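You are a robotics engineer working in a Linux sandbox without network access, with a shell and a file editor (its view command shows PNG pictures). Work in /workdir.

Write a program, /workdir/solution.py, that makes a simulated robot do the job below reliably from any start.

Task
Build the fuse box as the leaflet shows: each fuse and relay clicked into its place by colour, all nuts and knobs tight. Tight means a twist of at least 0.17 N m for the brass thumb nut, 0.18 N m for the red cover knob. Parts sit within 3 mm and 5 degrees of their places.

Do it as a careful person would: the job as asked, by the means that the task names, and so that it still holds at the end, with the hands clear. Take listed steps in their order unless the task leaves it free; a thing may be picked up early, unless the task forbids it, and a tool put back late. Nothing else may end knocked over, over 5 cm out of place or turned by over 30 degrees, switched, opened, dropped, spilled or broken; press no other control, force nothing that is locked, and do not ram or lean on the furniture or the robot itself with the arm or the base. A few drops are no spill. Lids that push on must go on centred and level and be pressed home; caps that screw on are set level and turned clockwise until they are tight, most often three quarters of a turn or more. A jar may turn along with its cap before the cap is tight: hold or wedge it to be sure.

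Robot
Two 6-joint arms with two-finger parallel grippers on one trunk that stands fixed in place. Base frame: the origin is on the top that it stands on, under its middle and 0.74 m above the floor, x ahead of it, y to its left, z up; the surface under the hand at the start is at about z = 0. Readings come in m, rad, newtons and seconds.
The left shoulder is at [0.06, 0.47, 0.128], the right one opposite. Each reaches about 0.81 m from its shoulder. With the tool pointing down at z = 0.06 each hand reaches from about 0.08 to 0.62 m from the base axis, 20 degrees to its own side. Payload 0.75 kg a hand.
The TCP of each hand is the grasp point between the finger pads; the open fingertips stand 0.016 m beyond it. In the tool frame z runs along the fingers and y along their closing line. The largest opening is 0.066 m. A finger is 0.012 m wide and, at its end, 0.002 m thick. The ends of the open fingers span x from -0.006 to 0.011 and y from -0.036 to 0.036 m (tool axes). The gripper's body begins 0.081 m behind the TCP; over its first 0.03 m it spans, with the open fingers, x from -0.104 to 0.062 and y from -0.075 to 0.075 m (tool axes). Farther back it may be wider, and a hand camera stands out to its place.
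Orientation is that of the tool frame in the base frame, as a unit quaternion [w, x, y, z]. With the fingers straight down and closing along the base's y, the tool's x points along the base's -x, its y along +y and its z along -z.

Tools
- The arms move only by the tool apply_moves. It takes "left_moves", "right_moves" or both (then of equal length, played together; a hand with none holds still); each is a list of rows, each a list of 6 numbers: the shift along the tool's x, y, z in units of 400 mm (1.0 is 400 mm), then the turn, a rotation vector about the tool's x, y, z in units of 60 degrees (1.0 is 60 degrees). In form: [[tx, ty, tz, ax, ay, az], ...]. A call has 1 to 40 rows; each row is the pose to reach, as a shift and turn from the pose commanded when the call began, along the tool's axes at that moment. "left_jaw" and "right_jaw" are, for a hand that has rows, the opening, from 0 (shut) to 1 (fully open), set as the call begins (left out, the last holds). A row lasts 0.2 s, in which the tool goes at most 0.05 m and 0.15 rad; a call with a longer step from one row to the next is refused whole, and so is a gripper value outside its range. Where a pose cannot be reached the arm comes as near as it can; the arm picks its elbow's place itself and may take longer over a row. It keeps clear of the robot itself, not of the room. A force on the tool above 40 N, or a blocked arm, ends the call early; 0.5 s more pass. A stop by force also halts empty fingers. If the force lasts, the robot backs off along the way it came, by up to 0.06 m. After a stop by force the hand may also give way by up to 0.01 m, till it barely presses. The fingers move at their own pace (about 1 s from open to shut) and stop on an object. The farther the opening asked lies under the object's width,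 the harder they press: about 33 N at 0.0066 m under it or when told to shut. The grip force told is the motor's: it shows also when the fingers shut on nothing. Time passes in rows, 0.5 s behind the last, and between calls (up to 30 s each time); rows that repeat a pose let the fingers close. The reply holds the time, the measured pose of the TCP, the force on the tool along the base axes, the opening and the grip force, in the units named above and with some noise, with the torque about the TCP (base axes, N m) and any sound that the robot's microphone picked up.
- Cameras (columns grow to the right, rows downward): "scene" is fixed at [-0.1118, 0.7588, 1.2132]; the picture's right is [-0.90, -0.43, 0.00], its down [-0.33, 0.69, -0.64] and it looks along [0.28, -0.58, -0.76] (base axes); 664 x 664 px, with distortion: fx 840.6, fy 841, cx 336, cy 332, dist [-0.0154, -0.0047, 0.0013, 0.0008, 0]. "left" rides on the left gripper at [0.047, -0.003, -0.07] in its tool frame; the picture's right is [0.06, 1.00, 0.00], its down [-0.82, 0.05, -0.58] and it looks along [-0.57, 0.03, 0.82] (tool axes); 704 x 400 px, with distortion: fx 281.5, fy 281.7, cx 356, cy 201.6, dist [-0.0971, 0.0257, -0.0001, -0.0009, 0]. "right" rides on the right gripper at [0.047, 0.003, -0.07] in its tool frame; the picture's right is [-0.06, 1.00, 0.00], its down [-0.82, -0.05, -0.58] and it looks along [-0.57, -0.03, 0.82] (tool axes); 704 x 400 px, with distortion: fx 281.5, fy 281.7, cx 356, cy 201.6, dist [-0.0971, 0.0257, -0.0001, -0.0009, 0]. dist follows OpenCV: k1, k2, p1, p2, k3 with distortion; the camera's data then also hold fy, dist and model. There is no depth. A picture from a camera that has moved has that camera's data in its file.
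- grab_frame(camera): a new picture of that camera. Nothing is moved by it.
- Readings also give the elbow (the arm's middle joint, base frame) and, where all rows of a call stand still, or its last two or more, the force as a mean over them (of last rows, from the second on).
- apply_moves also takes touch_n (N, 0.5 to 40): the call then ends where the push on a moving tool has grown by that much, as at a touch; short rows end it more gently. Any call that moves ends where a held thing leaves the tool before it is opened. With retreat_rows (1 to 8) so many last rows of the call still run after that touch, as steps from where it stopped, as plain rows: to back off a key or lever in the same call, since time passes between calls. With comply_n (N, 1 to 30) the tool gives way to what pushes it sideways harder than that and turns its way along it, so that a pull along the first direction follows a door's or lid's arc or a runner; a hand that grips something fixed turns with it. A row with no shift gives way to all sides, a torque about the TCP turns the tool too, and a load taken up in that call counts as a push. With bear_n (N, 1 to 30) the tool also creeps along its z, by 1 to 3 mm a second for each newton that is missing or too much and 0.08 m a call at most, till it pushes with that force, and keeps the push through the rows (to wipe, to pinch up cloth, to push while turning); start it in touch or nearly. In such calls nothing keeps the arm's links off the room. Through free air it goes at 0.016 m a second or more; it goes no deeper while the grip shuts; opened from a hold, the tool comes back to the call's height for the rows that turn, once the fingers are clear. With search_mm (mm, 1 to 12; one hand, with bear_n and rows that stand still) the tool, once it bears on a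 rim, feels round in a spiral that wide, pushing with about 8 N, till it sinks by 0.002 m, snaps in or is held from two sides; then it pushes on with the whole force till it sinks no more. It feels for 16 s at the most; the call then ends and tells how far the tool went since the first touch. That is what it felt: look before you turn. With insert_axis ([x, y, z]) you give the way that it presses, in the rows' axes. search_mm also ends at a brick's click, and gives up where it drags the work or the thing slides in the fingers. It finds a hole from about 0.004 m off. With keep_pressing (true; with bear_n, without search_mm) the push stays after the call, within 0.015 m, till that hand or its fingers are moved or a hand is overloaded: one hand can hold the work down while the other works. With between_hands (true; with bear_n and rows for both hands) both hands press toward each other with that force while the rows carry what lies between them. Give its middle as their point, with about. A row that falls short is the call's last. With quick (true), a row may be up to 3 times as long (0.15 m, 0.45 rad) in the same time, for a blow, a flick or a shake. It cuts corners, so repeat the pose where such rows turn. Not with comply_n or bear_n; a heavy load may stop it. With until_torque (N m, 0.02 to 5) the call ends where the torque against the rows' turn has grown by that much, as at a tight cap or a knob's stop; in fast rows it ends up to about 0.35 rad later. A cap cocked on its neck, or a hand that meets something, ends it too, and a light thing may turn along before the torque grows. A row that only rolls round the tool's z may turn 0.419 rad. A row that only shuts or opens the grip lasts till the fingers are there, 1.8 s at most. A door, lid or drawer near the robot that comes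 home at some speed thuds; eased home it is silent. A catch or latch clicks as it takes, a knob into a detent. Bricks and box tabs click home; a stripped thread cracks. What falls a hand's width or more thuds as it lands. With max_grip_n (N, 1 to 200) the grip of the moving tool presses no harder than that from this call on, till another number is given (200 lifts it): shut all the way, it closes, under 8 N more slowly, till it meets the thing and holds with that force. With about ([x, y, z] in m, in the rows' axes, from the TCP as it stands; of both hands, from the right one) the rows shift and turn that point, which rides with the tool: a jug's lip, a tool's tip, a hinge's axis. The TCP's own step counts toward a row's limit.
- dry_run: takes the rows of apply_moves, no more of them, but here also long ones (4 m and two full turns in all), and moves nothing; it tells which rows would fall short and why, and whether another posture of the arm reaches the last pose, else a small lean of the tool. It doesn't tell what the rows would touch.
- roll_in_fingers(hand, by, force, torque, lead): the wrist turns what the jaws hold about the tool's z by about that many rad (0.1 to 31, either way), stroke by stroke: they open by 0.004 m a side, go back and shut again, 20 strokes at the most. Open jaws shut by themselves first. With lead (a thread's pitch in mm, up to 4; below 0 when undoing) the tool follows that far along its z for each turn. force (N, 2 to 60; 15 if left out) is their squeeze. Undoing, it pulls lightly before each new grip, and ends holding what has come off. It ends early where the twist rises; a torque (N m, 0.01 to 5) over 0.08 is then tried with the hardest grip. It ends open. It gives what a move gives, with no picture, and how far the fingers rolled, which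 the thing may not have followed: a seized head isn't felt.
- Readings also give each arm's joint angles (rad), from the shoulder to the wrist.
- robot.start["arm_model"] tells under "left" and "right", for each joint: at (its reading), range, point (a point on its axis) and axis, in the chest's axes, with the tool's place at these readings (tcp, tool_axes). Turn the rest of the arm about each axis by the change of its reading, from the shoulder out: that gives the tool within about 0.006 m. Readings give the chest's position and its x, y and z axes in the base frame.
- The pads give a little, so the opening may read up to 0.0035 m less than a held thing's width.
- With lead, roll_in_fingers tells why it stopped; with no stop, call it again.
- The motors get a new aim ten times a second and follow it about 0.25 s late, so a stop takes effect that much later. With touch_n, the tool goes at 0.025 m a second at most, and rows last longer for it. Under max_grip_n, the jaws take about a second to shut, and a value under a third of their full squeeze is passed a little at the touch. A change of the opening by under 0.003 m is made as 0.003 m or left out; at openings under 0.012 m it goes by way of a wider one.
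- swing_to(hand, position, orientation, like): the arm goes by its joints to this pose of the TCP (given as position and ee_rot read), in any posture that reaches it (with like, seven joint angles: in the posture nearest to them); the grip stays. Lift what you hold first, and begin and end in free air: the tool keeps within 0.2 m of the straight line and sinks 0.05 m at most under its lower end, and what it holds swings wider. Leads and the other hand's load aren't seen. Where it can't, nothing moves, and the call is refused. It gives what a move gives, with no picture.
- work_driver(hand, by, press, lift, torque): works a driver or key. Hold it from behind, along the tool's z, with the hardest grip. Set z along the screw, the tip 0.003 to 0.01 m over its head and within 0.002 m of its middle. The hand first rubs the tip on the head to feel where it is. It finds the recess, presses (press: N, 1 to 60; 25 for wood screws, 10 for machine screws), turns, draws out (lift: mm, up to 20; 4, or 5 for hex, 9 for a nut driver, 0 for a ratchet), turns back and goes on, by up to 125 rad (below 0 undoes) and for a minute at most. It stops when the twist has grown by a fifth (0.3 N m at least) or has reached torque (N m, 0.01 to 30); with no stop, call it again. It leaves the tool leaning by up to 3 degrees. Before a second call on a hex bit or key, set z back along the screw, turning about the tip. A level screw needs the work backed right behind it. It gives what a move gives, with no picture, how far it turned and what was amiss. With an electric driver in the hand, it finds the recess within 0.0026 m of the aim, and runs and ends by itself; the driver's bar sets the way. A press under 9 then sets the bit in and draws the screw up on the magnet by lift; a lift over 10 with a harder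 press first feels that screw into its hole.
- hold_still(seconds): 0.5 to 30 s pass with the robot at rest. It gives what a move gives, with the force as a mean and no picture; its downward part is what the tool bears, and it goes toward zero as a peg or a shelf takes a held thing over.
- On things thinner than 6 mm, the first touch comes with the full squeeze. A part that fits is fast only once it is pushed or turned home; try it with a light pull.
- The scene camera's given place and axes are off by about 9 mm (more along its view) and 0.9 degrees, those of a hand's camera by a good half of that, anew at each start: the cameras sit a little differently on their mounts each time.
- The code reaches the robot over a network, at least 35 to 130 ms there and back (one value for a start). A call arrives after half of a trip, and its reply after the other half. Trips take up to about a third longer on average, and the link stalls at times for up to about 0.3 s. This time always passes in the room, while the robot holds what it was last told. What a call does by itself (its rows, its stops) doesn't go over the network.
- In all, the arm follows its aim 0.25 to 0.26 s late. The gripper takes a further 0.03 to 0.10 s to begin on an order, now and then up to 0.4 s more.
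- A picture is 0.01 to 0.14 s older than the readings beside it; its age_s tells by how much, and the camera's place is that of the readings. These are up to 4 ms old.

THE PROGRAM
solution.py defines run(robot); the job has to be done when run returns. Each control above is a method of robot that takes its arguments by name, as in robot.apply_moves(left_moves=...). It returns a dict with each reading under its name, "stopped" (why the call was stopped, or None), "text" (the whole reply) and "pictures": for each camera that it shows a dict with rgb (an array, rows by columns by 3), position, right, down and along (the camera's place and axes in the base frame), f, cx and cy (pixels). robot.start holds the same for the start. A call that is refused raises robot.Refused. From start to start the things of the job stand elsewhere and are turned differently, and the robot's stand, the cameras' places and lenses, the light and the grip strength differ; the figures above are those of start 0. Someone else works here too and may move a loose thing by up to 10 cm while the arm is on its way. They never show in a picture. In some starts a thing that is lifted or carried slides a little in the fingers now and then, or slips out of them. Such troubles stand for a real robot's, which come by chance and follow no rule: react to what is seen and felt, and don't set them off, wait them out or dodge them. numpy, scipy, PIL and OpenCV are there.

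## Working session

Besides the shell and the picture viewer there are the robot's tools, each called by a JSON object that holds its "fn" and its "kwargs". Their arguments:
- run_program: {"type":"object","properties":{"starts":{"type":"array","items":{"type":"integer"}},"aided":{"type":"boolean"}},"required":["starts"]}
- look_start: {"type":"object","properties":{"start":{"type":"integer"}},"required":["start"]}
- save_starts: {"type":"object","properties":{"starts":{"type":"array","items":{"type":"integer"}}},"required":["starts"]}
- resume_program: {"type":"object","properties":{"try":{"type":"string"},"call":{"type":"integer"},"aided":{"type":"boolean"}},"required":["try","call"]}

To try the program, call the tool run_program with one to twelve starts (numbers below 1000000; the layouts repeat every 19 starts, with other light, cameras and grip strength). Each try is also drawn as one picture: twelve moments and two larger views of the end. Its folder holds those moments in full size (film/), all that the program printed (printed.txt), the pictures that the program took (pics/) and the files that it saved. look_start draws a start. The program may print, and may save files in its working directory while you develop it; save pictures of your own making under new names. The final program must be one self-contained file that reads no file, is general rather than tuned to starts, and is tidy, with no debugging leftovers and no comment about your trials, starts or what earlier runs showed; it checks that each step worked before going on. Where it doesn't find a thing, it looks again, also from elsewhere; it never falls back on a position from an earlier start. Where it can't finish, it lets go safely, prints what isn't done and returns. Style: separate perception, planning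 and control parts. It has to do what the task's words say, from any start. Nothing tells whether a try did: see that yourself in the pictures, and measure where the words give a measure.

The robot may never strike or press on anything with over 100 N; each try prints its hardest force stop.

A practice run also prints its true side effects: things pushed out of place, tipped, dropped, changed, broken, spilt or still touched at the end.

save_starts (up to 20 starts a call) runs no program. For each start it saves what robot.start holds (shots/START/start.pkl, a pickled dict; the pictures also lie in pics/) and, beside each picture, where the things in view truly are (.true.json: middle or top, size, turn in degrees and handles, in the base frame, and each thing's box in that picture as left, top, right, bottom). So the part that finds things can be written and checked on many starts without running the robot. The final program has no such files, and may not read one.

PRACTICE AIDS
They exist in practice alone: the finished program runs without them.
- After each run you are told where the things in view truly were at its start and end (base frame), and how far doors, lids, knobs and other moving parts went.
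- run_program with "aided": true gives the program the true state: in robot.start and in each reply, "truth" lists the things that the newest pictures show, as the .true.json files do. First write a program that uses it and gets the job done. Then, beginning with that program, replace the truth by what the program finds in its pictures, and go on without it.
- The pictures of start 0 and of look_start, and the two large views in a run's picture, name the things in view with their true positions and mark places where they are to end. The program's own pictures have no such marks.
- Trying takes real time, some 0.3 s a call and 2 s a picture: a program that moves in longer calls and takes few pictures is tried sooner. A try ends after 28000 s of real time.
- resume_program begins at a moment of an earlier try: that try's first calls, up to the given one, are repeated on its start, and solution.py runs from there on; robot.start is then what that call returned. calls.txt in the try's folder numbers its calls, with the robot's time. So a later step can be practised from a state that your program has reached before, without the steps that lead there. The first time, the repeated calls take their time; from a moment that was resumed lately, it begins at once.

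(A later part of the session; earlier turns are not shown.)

```bash
cd /workdir; cat src/g_zhands.py src/h_survey.py
```

```text
# ======================================================================================
# The job: handling
# ======================================================================================


def pinched(kind, in_tool):
    """The pose in the tool's frame that a part takes between the shut fingers."""
    pitch = np.arctan2(in_tool[0, 2], in_tool[2, 2])
    crosswise = not kind.round and abs(in_tool[1, 0]) > 0.7
    return frame(origin(in_tool) * [1, 0, 1]) @ turn(Y, pitch) @ turn(Z, crosswise * np.pi / 2)


class Hands:
    """The two arms, of which one at a time works in the middle, and the part that it holds."""

    def __init__(self, robot, bench):
        self.arms = self.left, self.right = Arm(robot, "left"), Arm(robot, "right")
        self.bench, self.working = bench, None
        self.part = self.hold = None  # the held part and its pose in the tool's frame

    def home(self, arm):
        return hand_pose(arm.chain.shoulder * [1, 0.94, 0] + [0.31, 0, 0.2], 0, 0.35)

    def begin(self):
        for arm in sorted(self.arms, key=lambda arm: abs(arm.reading[1, 3])):
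            arm.swing(arm.chain.solve(shift(z=0.03) @ self.home(arm)))

    def park(self):
        if self.working:
            self.travel(self.working, self.home(self.working))
            self.working = None

    def travel(self, arm, goal, opening=WIDEST):
        """Takes a hand to the goal above everything on the way; an empty one opens so far."""
        if self.working is not arm:
            self.park()
        self.working = arm
        if self.part:
            opening = None
            load = np.vstack([gripper_points(arm.opening), points_of(self.part.kind, self.hold)])
        else:
            load = gripper_points(max(opening, arm.opening))
        arm.move(*route(arm, goal, load, self.bench.solids(self.part)), opening=opening)

    @property
    def held_pose(self):
        return self.working.pose @ self.hold

    def hand_for(self, pose):
        """The hand's pose that puts the held part there."""
        return pose @ inverse(self.hold)

    def correct_depth(self, rise):
        """Takes the held part to be so much higher, on the camera's same line of sight."""
        sight = origin(self.hold) - origin(self.working.mount)
        self.hold = frame(sight * rise / (self.working.pose[2, :3] @ sight)) @ self.hold

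    def grasp(self, arm, part, grip, opening):
        kind = part.kind
        room = room_for(grip, opening, self.bench.solids(part))
        note('  room', round(room * 1000, 1))  #DEV
        if room < (MM if part.missed else -2.5 * MM):
            raise OutOfReach("the fingers have no room round it")
        self.travel(arm, shift(z=kind.grip_depth + 12 * MM) @ grip, opening)
        arm.dip(grip, tip_for(kind), 2 * MM if kind is WASHER else 0, within=0.8 * MM)
        lying = part.pose
        if kind is WASHER and lying[2, 3] < self.bench.floor_at(origin(lying)) + 3 * MM:
            arm.sink(FINGERTIP, lying[2, 3] - 8 * MM)
            arm.move(shift(z=arm.pose[2, 3] - grip[2, 3] - MM) @ grip, push=3)
            lying = levelled(lying, carry(arm.pose, FINGERTIP)[2])
        arm.shut(LIGHT_SQUEEZE if kind is WASHER else FULL_SQUEEZE)
        note('  grasp', kind.name, 'tips', (carry(arm.pose, tip_for(kind)) - carry(grip, tip_for(kind))) * 1000, 'w', arm.opening, arm.reply[arm.side + '_grip_force'])  #DEV
        part.missed = not arm.holds(kind)
        if part.missed:
            arm.open_to(opening)
            part.astray = True
            raise Setback(f"the fingers missed the {kind.name}")
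        self.part, self.hold = part, pinched(kind, inverse(arm.pose) @ lying)
        arm.move(shift(z=18 * MM) @ arm.pose, speed=0.04)

    def draw_out(self, part):
        """Slides a part out of a corner with the fingertips pressing lightly on it."""
        part.astray = True
        arm, start, end = way_out(self.arms, part, self.bench.solids(part))
        note('  DRAW', arm.side, (origin(end) - origin(start)) * 1000, round(heading_of(start) / DEG), round(lean_of(start) / DEG))  #DEV
        self.travel(arm, shift(z=15 * MM) @ start, 12 * MM if part.kind.round else 5 * MM)
        arm.dip(start, FINGERTIP, 2 * MM, within=MM)
        arm.move(shift(z=arm.pose[2, 3] - end[2, 3] - 2.5 * MM) @ end, speed=0.02)
        part.missed = False

    def straighten(self):
        """Turns the held fuse upright between the fingers."""
        arm, part = self.working, self.part
        hands, upright = straightening(arm, self.hold, self.bench.fixtures["rack"], self.bench.solids(part))
        self.travel(arm, shift(z=10 * MM) @ hands[0])
        part.pose = self.held_pose
        arm.dip(hands[0], PINCH, 0, within=MM)
        arm.shut(SLACK_SQUEEZE)
        arm.look()  #DEV
        arm.move(*hands[1:], speed=0.015)
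        note('  straightened', P6(upright), round(slant_of(self.hold) / DEG), gap(hands[-1], arm.pose)[:3] * 1000, arm.reply[arm.side + '_contact_force'], arm.reply[arm.side + '_grip_force']); arm.look()  #DEV
        arm.shut()
        self.hold = inverse(hands[-1]) @ upright
        arm.move(frame((origin(hands[0]) - origin(hands[1])) + 15 * MM * Z) @ hands[-1], speed=0.04)

    def set_down(self, hand):
        """Lays the held part on the table."""
        arm, part = self.working, self.part
        self.travel(arm, shift(z=15 * MM) @ hand)
        arm.move(hand, speed=0.04)
        note('  laid', part.kind.name, P6(self.held_pose), 'lean', round(lean_of(hand) / DEG), arm.reply[arm.side + '_contact_force'])  #DEV
        self.let_go()
        part.pose = levelled(part.pose, 0)
        self.withdraw()

    def let_go(self, seat=None):
        part, self.part = self.part, None
        part.pose, part.seat = self.held_pose, seat
        self.working.open_to(self.working.opening + 9 * MM)

    def withdraw(self):
        """Lifts the hand straight up over everything."""
        arm = self.working
        rise = max(POST_SIZE[2] + 8 * MM - carry(arm.pose, FINGERTIP)[2], 0)
        arm.move(shift(z=rise + 5 * MM) @ arm.pose, speed=0.1)
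        arm.steady()

    def notice_loss(self):
        if self.part and not self.working.holds(self.part.kind):
            share = min(1.0, 0.04 / (apart(self.held_pose, self.part.pose) + MM))
            self.part.pose, self.part.astray = levelled(between(self.held_pose, self.part.pose, share), 0), True
            self.part = None


# ======================================================================================
# The job: looking round
# ======================================================================================

FULL_TURN = np.arange(0, 360, 3) * DEG
HALF_TURN = FULL_TURN[:60]
LANDMARKS = {"box": box_model, "rack": rack_model, "tray": tray_model, "cover": model_of(COVER)}


def find_landmark(view, name, scales=(1.0,)):
    """The best fit of a large thing anywhere below the camera."""
    middle, span = carry(view.hand, -0.04 * X) * [1, 1, 0], 0.24
    if name == "box":
        guesses = propose_box(view, middle, span, FULL_TURN, scales)
    elif name == "cover":
        guesses = propose_cover(view, middle, span, HALF_TURN, scales)
    else:
        size = RACK_SIZE if name == "rack" else TRAY_SIZE
        guesses = [guess @ turn(Z, angle) for angle in (0, np.pi)
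                   for guess in propose_plate(view, size, middle, span, HALF_TURN, scales)]
    return best_fit([view], LANDMARKS[name], guesses, spread_of(3, 6, 2.5, 2))


def find_fallen_cover(views, middle):
    """The best fit of the cover, which may lie askew on other things."""
    guesses = [guess @ turn(Y, tip * DEG) for view in views for tip in (-12, 0, 12)
               for guess in propose_cover(view, middle, 0.2, HALF_TURN, (1, 1.07, 1.14, 1.21))]
    rough = best_fit(views, LANDMARKS["cover"], guesses, spread_of(6, 8, 8, 3))
    return fit_model(views, LANDMARKS["cover"], rough.pose, spread_of(3, 4, 4, 2))


def is_sure(fit):
    return fit.share > 0.7 and fit.matched > 85


class Lookout:
    """Finds the things of the job with the hands' cameras and keeps the arms calibrated."""

    def __init__(self, bench, hands):
        self.bench, self.hands, self.sightings, self.places = bench, hands, [], {}

    def find_camera(self, arm):
        views, home = [], self.hands.home(arm)
        for index in range(9):
            aside = shift(-0.015 * index, -0.04 * index * home[1, 3], -0.04)
            self.hands.travel(arm, aside @ home, WIDEST / (1 + index % 2))
            views.append(arm.look())
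            mount = find_mount(views, arm.mount) if len(views) > 2 else None
            if mount is not None:
                note(arm.side, 'mount', untwist(inverse(arm.mount) @ mount) * 1000, origin(mount) * 1000)  #DEV
                arm.mount = mount
                return
        raise Setback(f"the {arm.side} camera does not show its fingers")

    def view_of(self, arm, point, heading, distance, lean=0.0):
        hand, solids = viewpoint(arm, point, heading, distance, lean), self.bench.solids(self.hands.part)
        while clearance(carry(hand, gripper_points(WIDEST)), solids) < 6 * MM:
            hand = shift(z=10 * MM) @ hand
        with suppress(OutOfReach):
            self.hands.travel(arm, hand)
        return arm.look()

    def record(self, arm, view, name, fit):
        pose = alike(fit.pose, yaw_of(self.bench.box)) if name in ("cover", "tray") else fit.pose
        doubt = spread_of(0.5, 3, 0.6, 0.3) if name == "tray" else spread_of(0.2, 0.2, 0.06, 0.06)
        self.sightings.append(Sighting(arm.chain, view.joints, name, inverse(view.hand) @ pose,
                                       fit.covariance + np.diag(doubt ** 2)))
        before, self.places = self.places, calibrate(self.sightings)
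        for part in self.bench.parts:
            under = "cover" if part.kind is COVER else "rack"
            part.pose = self.places[under] @ inverse(before[under]) @ part.pose
        self.bench.fixtures.update({name: self.places[name] for name in FIXTURES if name in self.places})
        note('sight', arm.side, name, P6(fit.pose), round(fit.matched), round(fit.share, 2), 'chi', calibrate.last.std().round(2))  #DEV

    def seek(self, arm, name, distances):
        """Looks over the arm's half of the table until the thing is seen."""
        side = np.sign(arm.chain.shoulder[1])
        for x, y in product((0.27, 0.37, 0.17), distances):
            view = self.view_of(arm, np.array([x, side * y, 0]), -side * np.pi / 2, 0.29, 0.35)
            fit = find_landmark(view, name, (0.92, 0.96, 1, 1.04, 1.08))
            if is_sure(fit):
                return self.record(arm, view, name, fit)
            note('not seen', name, P6(fit.pose), round(fit.matched), round(fit.share, 2))  #DEV
        raise Setback(f"the {name} was not found")

    def circle_round(self, arm, name, stances):
        """Views a large thing from several sides, which also calibrates the arm."""
        views, side = [], np.sign(arm.chain.shoulder[1])
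        for heading, lean, distance in stances:
            view = self.view_of(arm, origin(self.places[name]), -side * heading * DEG, distance, lean * DEG)
            fit = fit_model([view], LANDMARKS[name], self.places[name], spread_of(4, 4, 1.5, 1.5))
            if not is_sure(fit):
                fit = find_landmark(view, name, (0.92, 0.96, 1, 1.04, 1.08))
            if is_sure(fit):
                self.record(arm, view, name, fit)
            else: note('missed', name, P6(fit.pose), round(fit.matched), round(fit.share, 2))  #DEV
            views.append(view)
        for view in views:
            arm.orient(view)
        return views

    def survey_right(self):
        arm = self.hands.right
        self.find_camera(arm)
        self.seek(arm, "box", (0.13, 0.25, 0.02))
        self.circle_round(arm, "box", ((170, 10, 0.24), (90, 0, 0.22), (20, 25, 0.24), (-40, 0, 0.24)))
        self.seek(arm, "rack", (0.42, 0.3, 0.55))
        views = self.circle_round(arm, "rack", ((0, 20, 0.26), (-60, 10, 0.22), (90, 0, 0.2)))
        rack = self.bench.fixtures["rack"]
        for slots, family in ((FUSE_SLOTS, FUSES), (RELAY_SLOTS, RELAYS)):
            kinds = [step.kind for step in STEPS if step.kind in family.values()]
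            poses = [rack @ frame(slot) for slot in slots]
            self.bench.parts += map(Part, sort_by_colour(views, poses, kinds), poses)
        note([p.kind.name for p in self.bench.parts])  #DEV

    def survey_left(self):
        arm = self.hands.left
        self.find_camera(arm)
        self.circle_round(arm, "box", ((90, 10, 0.27), (130, 0, 0.23), (50, 0, 0.23)))
        self.seek(arm, "cover", (0.2, 0.32, 0.08))
        self.circle_round(arm, "cover", ((170, 15, 0.25), (-50, 0, 0.25)))
        self.bench.parts.append(Part(COVER, self.places["cover"]))
        self.seek(arm, "tray", (0.2, 0.32, 0.08))
        views = self.circle_round(arm, "tray", ((-60, 0, 0.23), (0, 20, 0.25), (150, 10, 0.22), (90, 20, 0.21)))
        for kind, count in ((MAIN_FUSE, 1), (KNOB, 2), (NUT, 2), (WASHER, 2)):
            for pose in self.discover(views, kind, origin(self.bench.fixtures["tray"]))[:count]:
                self.bench.parts.append(Part(kind, pose))
                note(kind.name, P6(pose))  #DEV

    def discover(self, views, kind, middle, astray=None, least=25):
        """Poses of the parts of a kind near a point, other than those that are known; best first."""
        bench = self.bench
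        solids = [solid for solid in bench.solids(astray) if solid.size is not PEG_SIZE]
        known = [solid for part in bench.parts if part is not astray and part.kind is not COVER
                 for solid in solids_of(part.kind, bench.pose_of(part))]

        def is_possible(point):
            return (np.hypot(*(point - middle)[:2]) < 0.16 and point[2] < 0.095
                    and clearance([point], known) > MM and clearance([point], solids) > -7 * MM)

        def merit(fit):
            return fit.score * fit.share * plausibility(kind, fit.pose, solids)

        fits = [fit for guesses in propose_parts(views, kind, middle, bench.floor_at, is_possible)
                for fit in fits_any_way_up(views, kind, guesses)]
        fits += [fit_at_rest(views, kind, fit.pose, bench.floor_at(carry(fit.pose, kind.middle))) for fit in fits]
        if kind is WASHER:
            fits += [fit_model(views, model_of(kind), guess, spread_of(2, 0.6, 2, 6))
                     for guess in washers_at_pegs(bench.fixtures["tray"]) if is_possible(origin(guess))]
            fits = [fit for fit in fits if not is_coppery(views, fit.pose)]
        found = []
        for fit in sorted(fits, key=merit, reverse=True):
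            if merit(fit) > least and is_possible(carry(fit.pose, kind.middle)):
                is_flipped = kind is WASHER and fit.pose[2, 2] < 0
                pose = fit.pose @ shift(z=kind.height) @ turn(X, np.pi) if is_flipped else fit.pose
                found.append(levelled(pose) if is_upright(pose, 7 * DEG) else pose)
                known.append(Solid(fit.pose @ shift(z=-3 * MM), kind.size + 6 * MM * Z, kind.round))
                note('   discovered', kind.name, carry(fit.pose, kind.middle) * 1000, fit.pose[2, :3], round(fit.matched), round(fit.share, 2), round(merit(fit)))  #DEV
        self.fits = [(merit(fit), fit) for fit in sorted(fits, key=merit, reverse=True)][:30]  #DEV
        return found

    def nearest_arm(self, point):
        return min(self.hands.arms, key=lambda arm: np.linalg.norm(point - arm.chain.shoulder))

    def look_over(self, arm, spot):
        """Looks at the table round a spot, in case the cover has been moved there."""
        heading = heading_of(arm.pose)
        for cover in self.bench.loose(COVER):
            if apart(cover.pose, frame(spot)) > 0.35:
                return
            view = self.view_of(arm, carry(level(*spot[:2], 0, heading), 0.04 * X), heading, 0.25, 10 * DEG)
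            fit = find_landmark(view, "cover")
            note('  look over', P6(fit.pose), round(fit.matched), round(fit.share, 2))  #DEV
            if fit.share > 0.7 and fit.matched > 55 and apart(fit.pose, cover.pose) > 10 * MM:
                cover.pose = self.places["cover"] = levelled(fit.pose, 0)

    def views_round(self, spot, swivels, distance, lean):
        arm = self.nearest_arm(spot)
        return [self.view_of(arm, spot, arm.chain.bearing(spot) + swivel * DEG, distance, lean)
                for swivel in swivels]

    def candidates(self, part, middle):
        """Poses of a missing part near a point, as they show from close by."""
        if part.kind is COVER:
            fit = find_fallen_cover(self.views_round(middle, (-50, 50), 0.275, 12 * DEG), middle)
            note('   cover?', P6(fit.pose), round(fit.matched), round(fit.share, 2))  #DEV
            yield from [fit.pose] * is_sure(fit)
            return
        views = self.views_round(middle, (-100, 0, 100), 0.22, 10 * DEG)
        for pose in self.discover(views, part.kind, middle, part, least=4)[:2]:
            spot = carry(pose, part.kind.middle)
            yield from self.discover(self.views_round(spot, (110, 0, -110), 0.16, 0), part.kind, spot, part)

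    def search(self, part):
        """Looks for a part round where it was last."""
        for offset in np.vstack([np.zeros(3), 0.1 * spokes(5), 0.21 * spokes(8)]):
            middle = np.clip(origin(part.pose) + offset, [0.1, -0.62, 0], [0.42, 0.6, 0])
            with suppress(Setback):
                for pose in self.candidates(part, middle):
                    part.pose, part.astray, part.passed = pose, False, False
                    return
        raise Setback(f"the {part.kind.name} was not found")

    def locate(self, arm, part, grip):
        """Takes a close look at a loose part from near a grip, and updates its pose."""
        kind, heading = part.kind, heading_of(grip)
        stances, spread = [(heading, 0)], spread_of(2, 0.4 if kind.shape in ("block", "washer") else 1.2, 0.3, 2)
        upright = is_upright(part.pose, 6 * DEG)
        if not upright:
            stances, spread = [(heading + 60 * DEG, 0), (heading, 0.7 * lean_of(grip))], spread_of(2, 2, 3, 3)
        views = [self.view_of(arm, carry(part.pose, kind.height * Z), way, 0.19 if kind is COVER else 0.135,
                              lean + 10 * DEG) for way, lean in stances]
        guesses = [frame(offset) @ part.pose for offset in (np.zeros(3), *4 * MM * spokes(5))]
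        fit = best_fit(views, model_of(kind, upright), guesses, spread)
        note('locate', kind.name, P6(fit.pose), gap(part.pose, fit.pose)[:3] * 1000, round(fit.matched), round(fit.share, 2))  #DEV
        if fit.share < (0.35 if kind.base else 0.5) or fit.matched < 20:
            part.astray = True
            raise Setback(f"the {kind.name} is not where it was")
        part.pose = fit.pose

    def see_hold(self, view):
        """Updates how the held part sits in the fingers."""
        if self.hands.part.kind is COVER:
            view.hide_glare()
        fit = fit_held(view, self.hands.part.kind, self.hands.hold)
        note('  hold', P6(inverse(view.hand @ self.hands.hold) @ fit.pose), round(fit.matched), round(fit.share, 2))  #DEV
        if fit.share < 0.35:
            self.hands.part.astray = True
            raise Setback("it does not show in the fingers")
        self.hands.hold = inverse(view.hand) @ fit.pose

    def assembly(self, view):
        mounted = [(part.kind, part.seat) for part in self.bench.parts if part.seat is not None]
        held = [(self.hands.part.kind, inverse(self.bench.box) @ view.hand @ self.hands.hold)] if self.hands.part else []
        if any(kind is COVER for kind, _ in mounted + held):
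            view.hide_glare()
        return assembly_model(mounted, held)

    def see_box(self, view):
        """Updates the box's pose from a close picture."""
        fit = fit_model([view], self.assembly(view), levelled(self.bench.box, 0), spread_of(1.8, 0.5, 0.2, 0.6))
        note('  box', P6(fit.pose), P6(inverse(self.bench.box) @ fit.pose)[[0, 1, 5]], round(fit.matched), round(fit.share, 2))  #DEV
        if fit.share > 0.5 and fit.matched > 20:
            self.bench.fixtures["box"] = fit.pose
            return True
        return False

    def find_box(self, arm):
        """Looks for the box from farther off."""
        for swivel in (0, 50, -50):
            middle = origin(self.bench.box)
            view = self.view_of(arm, middle, arm.chain.bearing(middle) + swivel * DEG, 0.29, 15 * DEG)
            guesses = [self.bench.box, *propose_box(view, middle, 0.15, FULL_TURN, [1.0])]
            fit = best_fit([view], self.assembly(view), guesses, spread_of(4, 1, 0.4, 2))
            note('  find box', P6(fit.pose), round(fit.matched), round(fit.share, 2))  #DEV
            if fit.share > 0.45 and fit.score > 45:
                self.bench.fixtures["box"] = fit.pose
                return
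        raise Setback("the box was not found")

    def see_on_box(self, arm, kind, seats):
        """Near which of these poses in the box's frame a part shows best; None if it does not."""
        best, view = Fit(None), arm.look()
        for swivel in (60, -120, None):
            if not self.see_box(view):
                self.find_box(arm)
            fits = [fit_model([view], model_of(kind), self.bench.box @ seat, spread_of(0.6, 1, 1, 1)) for seat in seats]
            fit = max(fits, key=lambda fit: fit.share + 0.12 * (fit is fits[0]))
            note('  seated?', kind.name, P6(inverse(self.bench.box @ seats[0]) @ fit.pose), round(fit.matched), [round(f.share, 2) for f in fits])  #DEV
            if fit.share > max(best.share, 0.5):
                best = replace(fit, pose=inverse(self.bench.box) @ fit.pose)
            if best.share > 0.68 or swivel is None:
                return best.pose
            view = self.view_of(arm, origin(self.bench.box @ seats[0]), heading_of(arm.pose) + swivel * DEG,
                                0.16 + kind.span)
```

```bash
cd /workdir; cat src/i_job.py; cat src/b_kit.py
```

```text
# ======================================================================================
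# The job: building the box
# ======================================================================================

ATTEMPTS = 8
HANDLINGS = 6  # of a loose part in one attempt
PROBES = 7  # places tried for a hole, before aiming anew
PRESSES = 23, 29, 33, 36  # N
SNUG, TIGHT = 0.12, 0.19  # N m


class Fitter:
    """Fetches, mounts and fastens the parts."""

    def __init__(self, robot):
        self.troubles = Setback, robot.Refused
        self.bench = Bench()
        self.hands = Hands(robot, self.bench)
        self.lookout = Lookout(self.bench, self.hands)
        self.way = None  # for the part at hand, once the arm that mounts it goes for it

    def complete(self, step):
        part = self.bench.loose(step.kind)[0]
        for _ in range(ATTEMPTS):
            try:
                return self.perform(step, part)
            except self.troubles as trouble:
                print(f"{step}: {trouble}")
                note('SETBACK', step, trouble); checkpoint(self, 'setback')  #DEV
                with suppress(*self.troubles):
                    self.recover()
        raise Setback(f"gave up on {step}")

    def recover(self):
        self.hands.notice_loss()
        arm = self.hands.working
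        if not self.hands.part and arm.opening < 0.5 * WIDEST:
            arm.open_to(arm.opening + 6 * MM)
        self.hands.withdraw()
        self.lookout.find_box(arm if self.hands.part else self.hands.right)

    def perform(self, step, part):
        self.hands.notice_loss()
        if self.hands.part and (part.astray or not self.way):
            self.lay_aside()
        if part.seat is None and not self.hands.part:
            self.fetch(step, part)
        if part.seat is None:
            self.mount(step)
        if step.kind.shape == "nut":
            self.screw(step, part)
        self.hands.withdraw()
        if not part.fast:
            self.check(step, part)
        if not part.fast and step.kind.shape == "block":
            self.press_home(part)

    def check(self, step, part):
        """Makes sure that a part shows where it was put."""
        within = {"block": 8 * MM, "nut": 6 * MM}.get(part.kind.shape, 3 * MM)
        seats = [part.seat, *(self.way.seat @ pose for pose in hang_ups(step))]
        seen = self.lookout.see_on_box(self.way.arm, part.kind, seats)
        if seen is None or steps_for(part.seat, seen, within, 5 * DEG) > 1:
            part.pose, part.astray = self.bench.box @ (part.seat if seen is None else seen), seen is None
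            part.seat = None
            raise Setback("it does not show in its place")

    def fetch(self, step, part):
        """Gets a part into the hand that will mount it, by way of the table if need be."""
        self.way = None
        for _ in range(HANDLINGS):
            if part.astray:
                self.lookout.search(part)
            try:
                self.advance(step, part)
            except OutOfReach as trouble:
                note('CORNERED', trouble)  #DEV
                if self.hands.part:
                    raise
                self.hands.draw_out(part)
                self.hands.withdraw()
            if self.hands.part:
                return
        raise Setback("it does not come to lie well")

    def advance(self, step, part):
        """Handles a loose part once: to right it, to pass it to the other arm, or to mount it."""
        hands = self.hands
        if not stands(part):
            self.take_fallen(part)
            arm = hands.working
            if arm is not hands.right or not turns_in_fingers(part.kind, slant_of(hands.hold), arm.opening):
                return self.lay_aside()
            hands.straighten()
            way = best_way([arm], step, Part(part.kind, hands.held_pose), self.bench.box)
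        else:
            way = best_way(hands.arms, step, part, self.bench.box)
            if not way.direct:
                self.take(part, *easiest_take(hands.arms, part))
                part.passed = True
                return self.lay_aside()
            note('STEP', step, way.arm.side, np.degrees(way.lean), np.degrees(yaw_of(way.seat)))  #DEV
            heading = yaw_of(self.bench.box @ way.seat)
            if part.kind.round:
                bearing = way.arm.chain.bearing(origin(part.pose))
                heading = bearing + np.clip(wrapped(heading - bearing), -1, 1)
            self.take(part, way.arm, heading, way.lean)
        self.way = way

    def take(self, part, arm, heading, lean):
        grip, _ = roomiest_grip(arm, part, heading, lean, self.bench.solids(part))
        self.lookout.locate(arm, part, grip)
        self.hands.grasp(arm, part, *roomiest_grip(arm, part, heading_of(grip), lean, self.bench.solids(part)))

    def take_fallen(self, part):
        arm, grip, _ = righting_grip(self.hands.arms, part, self.bench.solids(part))
        self.lookout.locate(arm, part, grip)
        _, grip, opening = righting_grip([arm], part, self.bench.solids(part))
        note('RIGHTING', part.pose[2, :3], arm.side, round(heading_of(grip) / DEG), round(lean_of(grip) / DEG), opening)  #DEV
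        self.hands.grasp(arm, part, grip, opening)

    def lay_aside(self):
        """Lays the cover back where it was found, and anything else on a free spot."""
        hands, part = self.hands, self.hands.part
        if part.kind is COVER:
            return hands.set_down(hands.hand_for(alike(self.lookout.places["cover"], yaw_of(hands.held_pose))))
        place = partial(resting_place, hands.working, hands.arms, part.kind, hands.hold)
        self.lookout.look_over(hands.working, origin(place(self.bench.solids(part))))
        hands.set_down(place(self.bench.solids(part)))
        part.astray |= part.kind.shape == "block" or abs(slant_of(hands.hold)) > 40 * DEG

    def over_seat(self, height, offset=(0, 0, 0)):
        """The hand's pose that holds the part so high over its seat."""
        return self.hands.hand_for(self.bench.box @ self.way.seat @ shift(*offset[:2], height))

    def from_seat(self):
        """The held part's pose in the frame of its seat."""
        return inverse(self.bench.box @ self.way.seat) @ self.hands.held_pose

    def height(self):
        return self.from_seat()[2, 3]

    def see_both(self):
        """Sees the held part and the box in one picture; tells whether it is over its place."""
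        view = self.way.arm.look()
        self.lookout.see_hold(view)
        return self.lookout.see_box(view) and apart(self.from_seat(), shift()) < 4 * MM

    def take_aim(self, step):
        kind = step.kind
        hover = 1.2 * kind.size[0] if kind.round else 47 * MM if kind is COVER else 12 * MM
        for attempt in range(4):
            self.hands.travel(self.way.arm, self.over_seat(step.entry + hover))
            if self.see_both():
                return
            if attempt == 1:
                self.lookout.find_box(self.way.arm)
        raise Setback("its place does not show")

    def mount(self, step):
        self.take_aim(step)
        if step.kind.shape == "nut" and tilt_of(self.hands.hold) > 7 * DEG:
            self.lay_aside()
            raise Setback("it has tipped in the fingers")
        misses = []
        while not self.enters(step, next_probe(misses)):
            misses.append(origin(self.from_seat()))
            note('   miss', P6(self.from_seat()), self.way.arm.reply[self.way.arm.side + '_contact_force'])  #DEV
            if len(misses) == PROBES or self.height() > step.entry + 3 * MM:
                if step.kind.shape != "block":
                    self.lay_aside()
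                raise Setback("it does not go in")
        note('   in', P6(self.from_seat()), self.way.arm.reply[self.way.arm.side + '_contact_force'])  #DEV
        arm, part, seat = self.way.arm, self.hands.part, self.way.seat
        if step.kind.shape == "block":
            part.fast = self.press(self.over_seat(0))
        elif step.kind.shape == "nut":
            seat = seat @ shift(z=self.height())
        else:
            arm.move(self.over_seat(MM), speed=0.03)
            note('   down', P6(self.from_seat()), self.way.arm.reply[self.way.arm.side + '_contact_force'])  #DEV
        self.hands.let_go(seat)

    def enters(self, step, offset):
        """Lowers the part a little; tells whether it sank rather than stood on a rim."""
        arm, kind = self.way.arm, step.kind
        point = carry(self.hands.hold, LID_SIZE[2] * Z * (kind is COVER))
        arm.dip(self.over_seat(step.entry, offset), point, 3 * MM, 0.4 * MM, above=3 * MM + 0.03 * kind.span)
        note('    dipped', P6(self.from_seat()), arm.reply[arm.side + '_contact_force'])  #DEV
        if kind.shape == "block":
            arm.move(self.over_seat(min(self.height(), step.entry) - 1.5 * MM, offset), push=8)
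            return self.height() < step.entry - 3 * MM
        sunk = arm.sink(point, carry(arm.pose, point)[2] + step.entry - self.height() - 3.5 * MM - 0.02 * kind.span)
        if sunk and not self.see_both():
            raise Setback("it is off its place")
        if kind.shape == "nut":
            note('    sunk', sunk, P6(self.from_seat()))  #DEV
            arm.move(self.over_seat(self.height() - 2 * MM * sunk, offset), push=4)
            arm.roll(min(1.0, stroke_range(arm)[1]), 1.0, until_torque=SNUG)
            return self.height() < step.entry - 3 * MM
        top = self.height() + kind.span * abs(self.from_seat()[2, 0])
        if sunk and top < step.entry - 2 * MM:
            return True
        if not kind.span:
            self.hands.correct_depth(np.clip(0.5 * (step.entry - top), -MM, MM))
        return False

    def press(self, home):
        """Pushes down harder and harder, till something clicks or the hand is at this pose."""
        arm, clicks = self.way.arm, self.way.arm.clicks
        for force in PRESSES:
            with suppress(Setback):
                arm.move(shift(z=arm.pose[2, 3] - home[2, 3] - MM) @ home, push=force)
            note('    press', force, arm.reply[arm.side + '_contact_force'], gap(home, arm.pose)[:3] * 1000)  #DEV
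            if arm.clicks > clicks or arm.pose[2, 3] < home[2, 3] + MM:
                break
        arm.nudge(np.zeros(6))
        return arm.clicks > clicks

    def press_home(self, part):
        """Presses on a plugged part's top with the shut fingers."""
        arm = self.way.arm
        seat = self.bench.pose_of(part)
        touch = shift(z=part.kind.grip_depth) @ grip_on(part.kind, seat, yaw_of(seat), self.way.lean)
        self.hands.travel(arm, shift(z=20 * MM) @ touch, opening=8 * MM)
        arm.dip(shift(z=10 * MM) @ touch, FINGERTIP, 6 * MM, within=0.6 * MM)
        part.fast = self.press(touch)
        proud = arm.pose[2, 3] - touch[2, 3]
        self.hands.withdraw()
        if not part.fast and proud > 1.5 * MM:
            raise Setback("it does not click in")

    def regrip(self, step, part, tip):
        """Opens, winds the wrist back and takes the nut again; gives the room for a stroke."""
        arm, kind = self.way.arm, part.kind
        arm.open_to(kind.size[1] + 7 * MM)
        nut = self.bench.pose_of(part)
        if steps_for(arm.pose, grip_on(kind, nut, heading_of(arm.pose)), 8 * MM, 8 * DEG) > 1:
            self.hands.travel(arm, shift(z=15 * MM) @ grip_on(kind, nut, yaw_of(nut)), kind.size[1] + 7 * MM)
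        arm.roll(stroke_range(arm)[0], 2.0)
        view = arm.look()
        self.lookout.see_box(view)
        fit = fit_model([view], model_of(kind), self.bench.pose_of(part), spread_of(1, 0.3, 0.3, 1))
        note('  nut', P6(inverse(self.bench.pose_of(part)) @ fit.pose), round(fit.share, 2))  #DEV
        if fit.share < 0.4:
            self.hands.withdraw()
            self.check(step, part)
            self.hands.travel(arm, grip_on(kind, self.bench.pose_of(part), heading_of(view.hand)), kind.size[1] + 7 * MM)
        nut = levelled(fit.pose) if fit.share > 0.55 else self.bench.pose_of(part)
        arm.settle(grip_on(kind, nut, heading_of(arm.pose)) @ frame(ROLL_TIP - tip), tip, within=0.6 * MM)
        arm.shut()
        if not arm.holds(kind):
            raise Setback("the fingers missed it")
        return stroke_range(arm)[1]

    def screw(self, step, part):
        """Runs a nut or knob down, stroke by stroke, till it resists the twist that is asked."""
        arm, room, torque = self.way.arm, 0.0, TIGHT + 0.02
        while part.seat[2, 3] > step.seat[2] - 4 * MM:
            if room < 0.8:
                room = self.regrip(step, part, ROLL_TIP)
            turned, snug = arm.roll(room, 1.0, until_torque=SNUG)
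            room -= turned
            part.seat = part.seat @ shift(z=-step.kind.pitch * max(turned, 0.5) / (2 * np.pi))
            note('  stroke', round(turned, 2), 'z', round(part.seat[2, 3] * 1000, 1), 'tips', carry(inverse(self.bench.pose_of(part)), carry(arm.pose, ROLL_TIP)) * 1000, arm.reply[arm.side + '_moment'], arm.opening)  #DEV
            if not arm.holds(step.kind):
                raise Setback("it has left the fingers")
            if snug:
                self.regrip(step, part, FINGERTIP)
                turned, tight = arm.roll(0.7, 0.2, until_torque=torque)
                note('  tighten', round(turned, 3), tight, arm.opening)  #DEV
                room, torque = 0.0, max(torque - 0.01, TIGHT)
                if tight and part.seat[2, 3] > step.seat[2] + 3 * MM:
                    raise Setback("it jams before it is down")
                if tight:
                    part.seat, part.fast = self.way.seat, True
                    return arm.open_to(step.kind.size[1] + 7 * MM)
        raise Setback("it does not get tight")

    def leave(self):
        """Lays down what is held and takes the hands away."""
        with suppress(*self.troubles):
            self.hands.notice_loss()
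            if self.hands.part:
                self.lay_aside()
        with suppress(*self.troubles):
            self.hands.park()


def run(robot):
    fitter, left_to_do = Fitter(robot), list(STEPS)
    try:
        fitter.hands.begin()
        fitter.lookout.survey_right()
        fitter.lookout.survey_left()
        while left_to_do:
            fitter.complete(left_to_do[0])
            left_to_do.pop(0)
    except fitter.troubles as trouble:
        print(f"Stopped: {trouble}")
    fitter.leave()
    print("Not done: " + ", ".join(map(str, left_to_do)) if left_to_do else "The fuse box is built.")


# ======================================================================================
# The kit, the leaflet and the gripper
# ======================================================================================


def mm(*lengths):
    return np.array(lengths) * MM


@dataclass(eq=False)
class Kind:
    """A sort of part. Its frame lies in the middle of its body's underside; y is the gripped way."""
    name: str
    shape: str
    size: np.ndarray  # of the body
    grip_depth: float  # of the fingertips under the top
    hue: tuple = None  # and how far it strays, in degrees; None for white and grey
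    bore: float = 0.0
    pitch: float = 0.0  # of the thread
    bevel: float = 0.0
    span: float = 0.0  # from the middle to each of two holes
    hub: float = 0.0  # the width of a nut's narrower foot
    base: float = 0.0  # the height of a black plate under the coloured body
    blades: tuple = ()  # x, y and width of each

    @property
    def height(self):
        return self.size[2]

    @property
    def middle(self):
        return self.height / 2 * Z

    @property
    def round(self):
        return self.shape in ("nut", "washer")


FUSES = {colour: Kind(colour + " fuse", "block", mm(9, 29, 22), 11 * MM, hue, bevel=0.55 * MM,
                      blades=mm((0, -8, 8), (0, 8, 8)))
         for colour, hue in (("red", (0, 11)), ("orange", (26, 11)),
                             ("yellow", (53, 12)), ("green", (136, 25)))}
RELAYS = {colour: Kind(colour + " relay", "block", mm(22, 28, 26), 13 * MM, hue, bevel=1.25 * MM,
                       base=2.7 * MM, blades=mm(*product((-6, 6), (-6.7, 6.7), [6.5])))
          for colour, hue in (("blue", (222, 8)), ("grey", None), ("white", None))}
MAIN_FUSE = Kind("main fuse", "strap", mm(24, 19, 16), 12 * MM, (277, 22), 9.2 * MM,
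                 bevel=1.4 * MM, span=25.4 * MM)
WASHER = Kind("washer", "washer", mm(19, 19, 2.4), 2.4 * MM, None, 9 * MM)
NUT = Kind("brass nut", "nut", mm(22, 22, 14), 6 * MM, (48, 13), 8.3 * MM, 1.25 * MM,
           hub=16 * MM)
KNOB = Kind("red knob", "nut", mm(25, 25, 14), 9 * MM, (0, 13), 6.3 * MM, 1.0 * MM,
            hub=14 * MM)
COVER = Kind("cover", "cover", mm(60, 14, 53), 11 * MM, None, 8 * MM,  # sized as its handle
             bevel=1.1 * MM, span=110 * MM)

BLADES = 11 * MM  # stand out under a fuse or relay
HUB = 4 * MM  # the height of the foot of a nut or knob
STRAP_SIZE, STRAP_FOOT = mm(70, 17, 1.6), 5 * MM  # the main fuse's copper strap
LID_SIZE, HANDLE_SIZE, GASKET_SIZE = mm(248, 116, 35), mm(60, 14, 18), mm(245.5, 113.3, 2)

# The box's frame lies on the table under its middle: x towards the studs, y towards the cable.
BOX_SIZE = mm(248, 116, 30)
BOX_TOP = BOX_SIZE[2]
FUSE_SOCKETS = [mm(-77 + 15 * index, -24.4) for index in range(8)]
RELAY_SOCKETS = [mm(-72.5 + 32 * index, 25.6) for index in range(4)]
FUSE_MARK, RELAY_MARK = mm(11.22, 31.25), mm(24.25, 30.25)
STUDS, STUD_SIZE = [mm(71, -25.4), mm(71, 25.4)], mm(8, 8, 55)
POSTS, POST_SIZE, PILLAR_SIZE = [mm(-110, 0), mm(110, 0)], mm(6, 6, 79), mm(10, 10, 62)

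# The rack and the tray lie with their x to the robot's right.
RACK_SIZE = mm(250, 139.5, 16)
FUSE_SLOTS = [mm(-98 + 28 * index, -35, 16) for index in range(8)]
RELAY_SLOTS = [mm(-87 + 58 * index, 35, 16) for index in range(4)]
TRAY_SIZE = mm(259.5, 84, 6)
PEGS = [mm(45, -22, 15), mm(45, 22, 15)]  # their shoulders carry the washers
PEG_SIZE = mm(12, 12, 20)

FIXTURES = {
    "box": [Solid(shift(), BOX_SIZE), Solid(shift(*mm(-20, 92)), mm(46, 68, 34)),
            *(Solid(shift(*stud), STUD_SIZE, True) for stud in STUDS),
            *(Solid(shift(*post), size, True) for post in POSTS for size in (POST_SIZE, PILLAR_SIZE))],
    "rack": [Solid(shift(), RACK_SIZE)],
    "tray": [Solid(shift(), TRAY_SIZE), *(Solid(shift(*peg[:2]), PEG_SIZE, True) for peg in PEGS)]}
POLE = Solid(shift(), mm(60, 60, 900), True)
TRUNK = [POLE, Solid(shift(), mm(110, 110, 80), True)]
PEDESTALS = [Solid(shift(*mm(60, side * 470)), size, True)
             for side in (-1, 1) for size in (mm(230, 230, 20), mm(130, 130, 90))]
FOOT_ZONE = 133 * MM  # the robot keeps each hand so far from the middle of its pedestal
LEAFLET_ZONE = Solid(shift(0.45, -0.2) @ turn(Y, 25 * DEG) @ shift(0.1), mm(200, 600, 330))

# A finger's outline in the tool's frame; y counts from its pad.
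FINGER_BACK = mm([17.45, 21.45, -29], [8.43, 1.97, 16])
FINGER_END = mm([8.14, -0.09, 16], [-1.28, -0.14, 16])
FINGER_FRONT = mm([-1.28, -0.14, 16], [-23.68, 6.13, -45])
FINGERTIP = mm(3, 0, 16)
PINCH = mm(3, 0, 12)  # about which a loosely held part turns
ROLL_TIP = mm(0.7, 0, 16)  # nuts are held there, next to the axis that the wrist rolls about
WIDEST = 66 * MM


def solids_of(kind, pose):
    if kind is COVER:
        return [Solid(pose, LID_SIZE), Solid(pose @ shift(z=LID_SIZE[2]), HANDLE_SIZE)]
    solids = [Solid(pose, kind.size, kind.round)]
    if kind is MAIN_FUSE:
        solids.append(Solid(pose @ shift(z=STRAP_FOOT), STRAP_SIZE))
    if kind.shape == "block":
        solids.append(Solid(pose @ shift(z=-BLADES), np.r_[kind.size[:2] - 7 * MM, BLADES]))
    return solids


def points_of(kind, pose):
    return np.vstack([solid.points() for solid in solids_of(kind, pose)])


def gripper_points(opening):
    """Points on the gripper's outside, in the tool's frame."""
    fingers = [(x, side * (opening / MM / 2 + y), 16 - rise)
               for rise in (0, 6, 14, 24, 36, 50, 70) for side in (-1, 1)
               for x in np.linspace(-5 - 0.3 * rise, 10 + 0.17 * rise, 3 + rise // 14)
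               for y in (0, 2 + 0.43 * rise)]
    rail = product((-35, 0, 35), np.linspace(-75, 75, 8), [-81])
    housing = [(x, y, z) for x, z in ((-60, -95), (-82, -95), (-104, -95), (-122, -125))
               for y in (-25, 0, 25)]
    camera = product((38, 50, 64), (-15, 0, 15), [-60])
    return mm(*fingers, *rail, *housing, *camera)


@dataclass(eq=False)
class Step:
    """One part's way into the box, in the box's frame."""
    kind: Kind
    number: int
    seat: np.ndarray
    entry: float  # the height over the seat at which the part meets its slots, stud or post
    facings: tuple  # the hand's possible headings in degrees, best first

    def __str__(self):
        return f"part {self.number} ({self.kind.name})"


def leaflet():
    """The steps in the leaflet's order; relays and fuses go along the box's x."""
    relays = [RELAYS[colour] for colour in ("grey", "blue", "blue", "white")]
    fuses = [FUSES[colour] for colour in
             ("red", "yellow", "green", "orange", "yellow", "red", "orange", "green")]
    rows = [(MAIN_FUSE, np.mean(STUDS, 0), 32.6, 17.4, (90, -90)),
            *((WASHER, stud, 39.2, 15.8, (90, -90)) for stud in STUDS),
            *((NUT, stud, 41.6, 13.4, (180, 90)) for stud in STUDS),
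            *((kind, socket, 24.5, 11, (180,))
              for kind, socket in zip(relays + fuses, RELAY_SOCKETS + FUSE_SOCKETS)),
            (COVER, (0, 0), 30, 17, (0, 180)),
            (KNOB, POSTS[0], 65, 14, (0, 45, 80)),
            (KNOB, POSTS[1], 65, 14, (180, 135, 100))]
    return [Step(kind, number, np.r_[place, height * MM], entry * MM, facings)
            for number, (kind, place, height, entry, facings) in enumerate(rows, 1)]


STEPS = leaflet()
```

```bash
cd /workdir; cat exp/full.py; cat dev/build.sh; cat dev/l2.sh; dev/build.sh exp/full.py; python3 -c "import solution"; ls runs | tail -12; df -h . | tail -1
```

```text
def run(robot):
    robot = Spy(robot); F = Fitter(robot); done = 0
    try:
        F.hands.begin(); F.lookout.survey_right(); F.lookout.survey_left()
        for step in STEPS:
            checkpoint(F, str(step)); F.complete(step); done += 1
    except F.troubles as e: note('STOPPED', e)
    except Exception: note('CRASH', traceback.format_exc()); print('CRASH')
    F.leave(); note('END'); print('done', done, 'time', round(DEV['time']))
ATTEMPTS = 4
#!/bin/sh
# build.sh [script]: with a script, a practice build; without, the final file
cd /workdir
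if [ -n "$1" ]; then cat src/*.py dev/hooks.py "$@" > solution.py
else cat src/*.py | grep -v '#DEV' > solution.py; fi
python3 -m py_compile solution.py
#!/bin/sh
# l2.sh RUN from to : compact recovery log
awk -F'[][|]' -v a=$2 -v b=$3 '$2+0>=a && $2+0<=b' /workdir/runs/$1/log.txt | grep -av "settled\|CHECKPOINT\|find box\|look over\|   < apply_moves stopped\|  box \|dipped\|stroke\|  nut " | sed 's/  */ /g; s/\[ /[/g; s/(the readings are.*//; s/\([0-9][0-9]\)\.[0-9]*/\1/g' | cut -c1-${4:-130}
018_start88
019_start78
019_start79
020_start87
021_start90
021_start91
021_start92
021_start93
021_start94
021_start95
021_start96
021_start97
/dev/vda        252G  5.9G   76G   8% /
```

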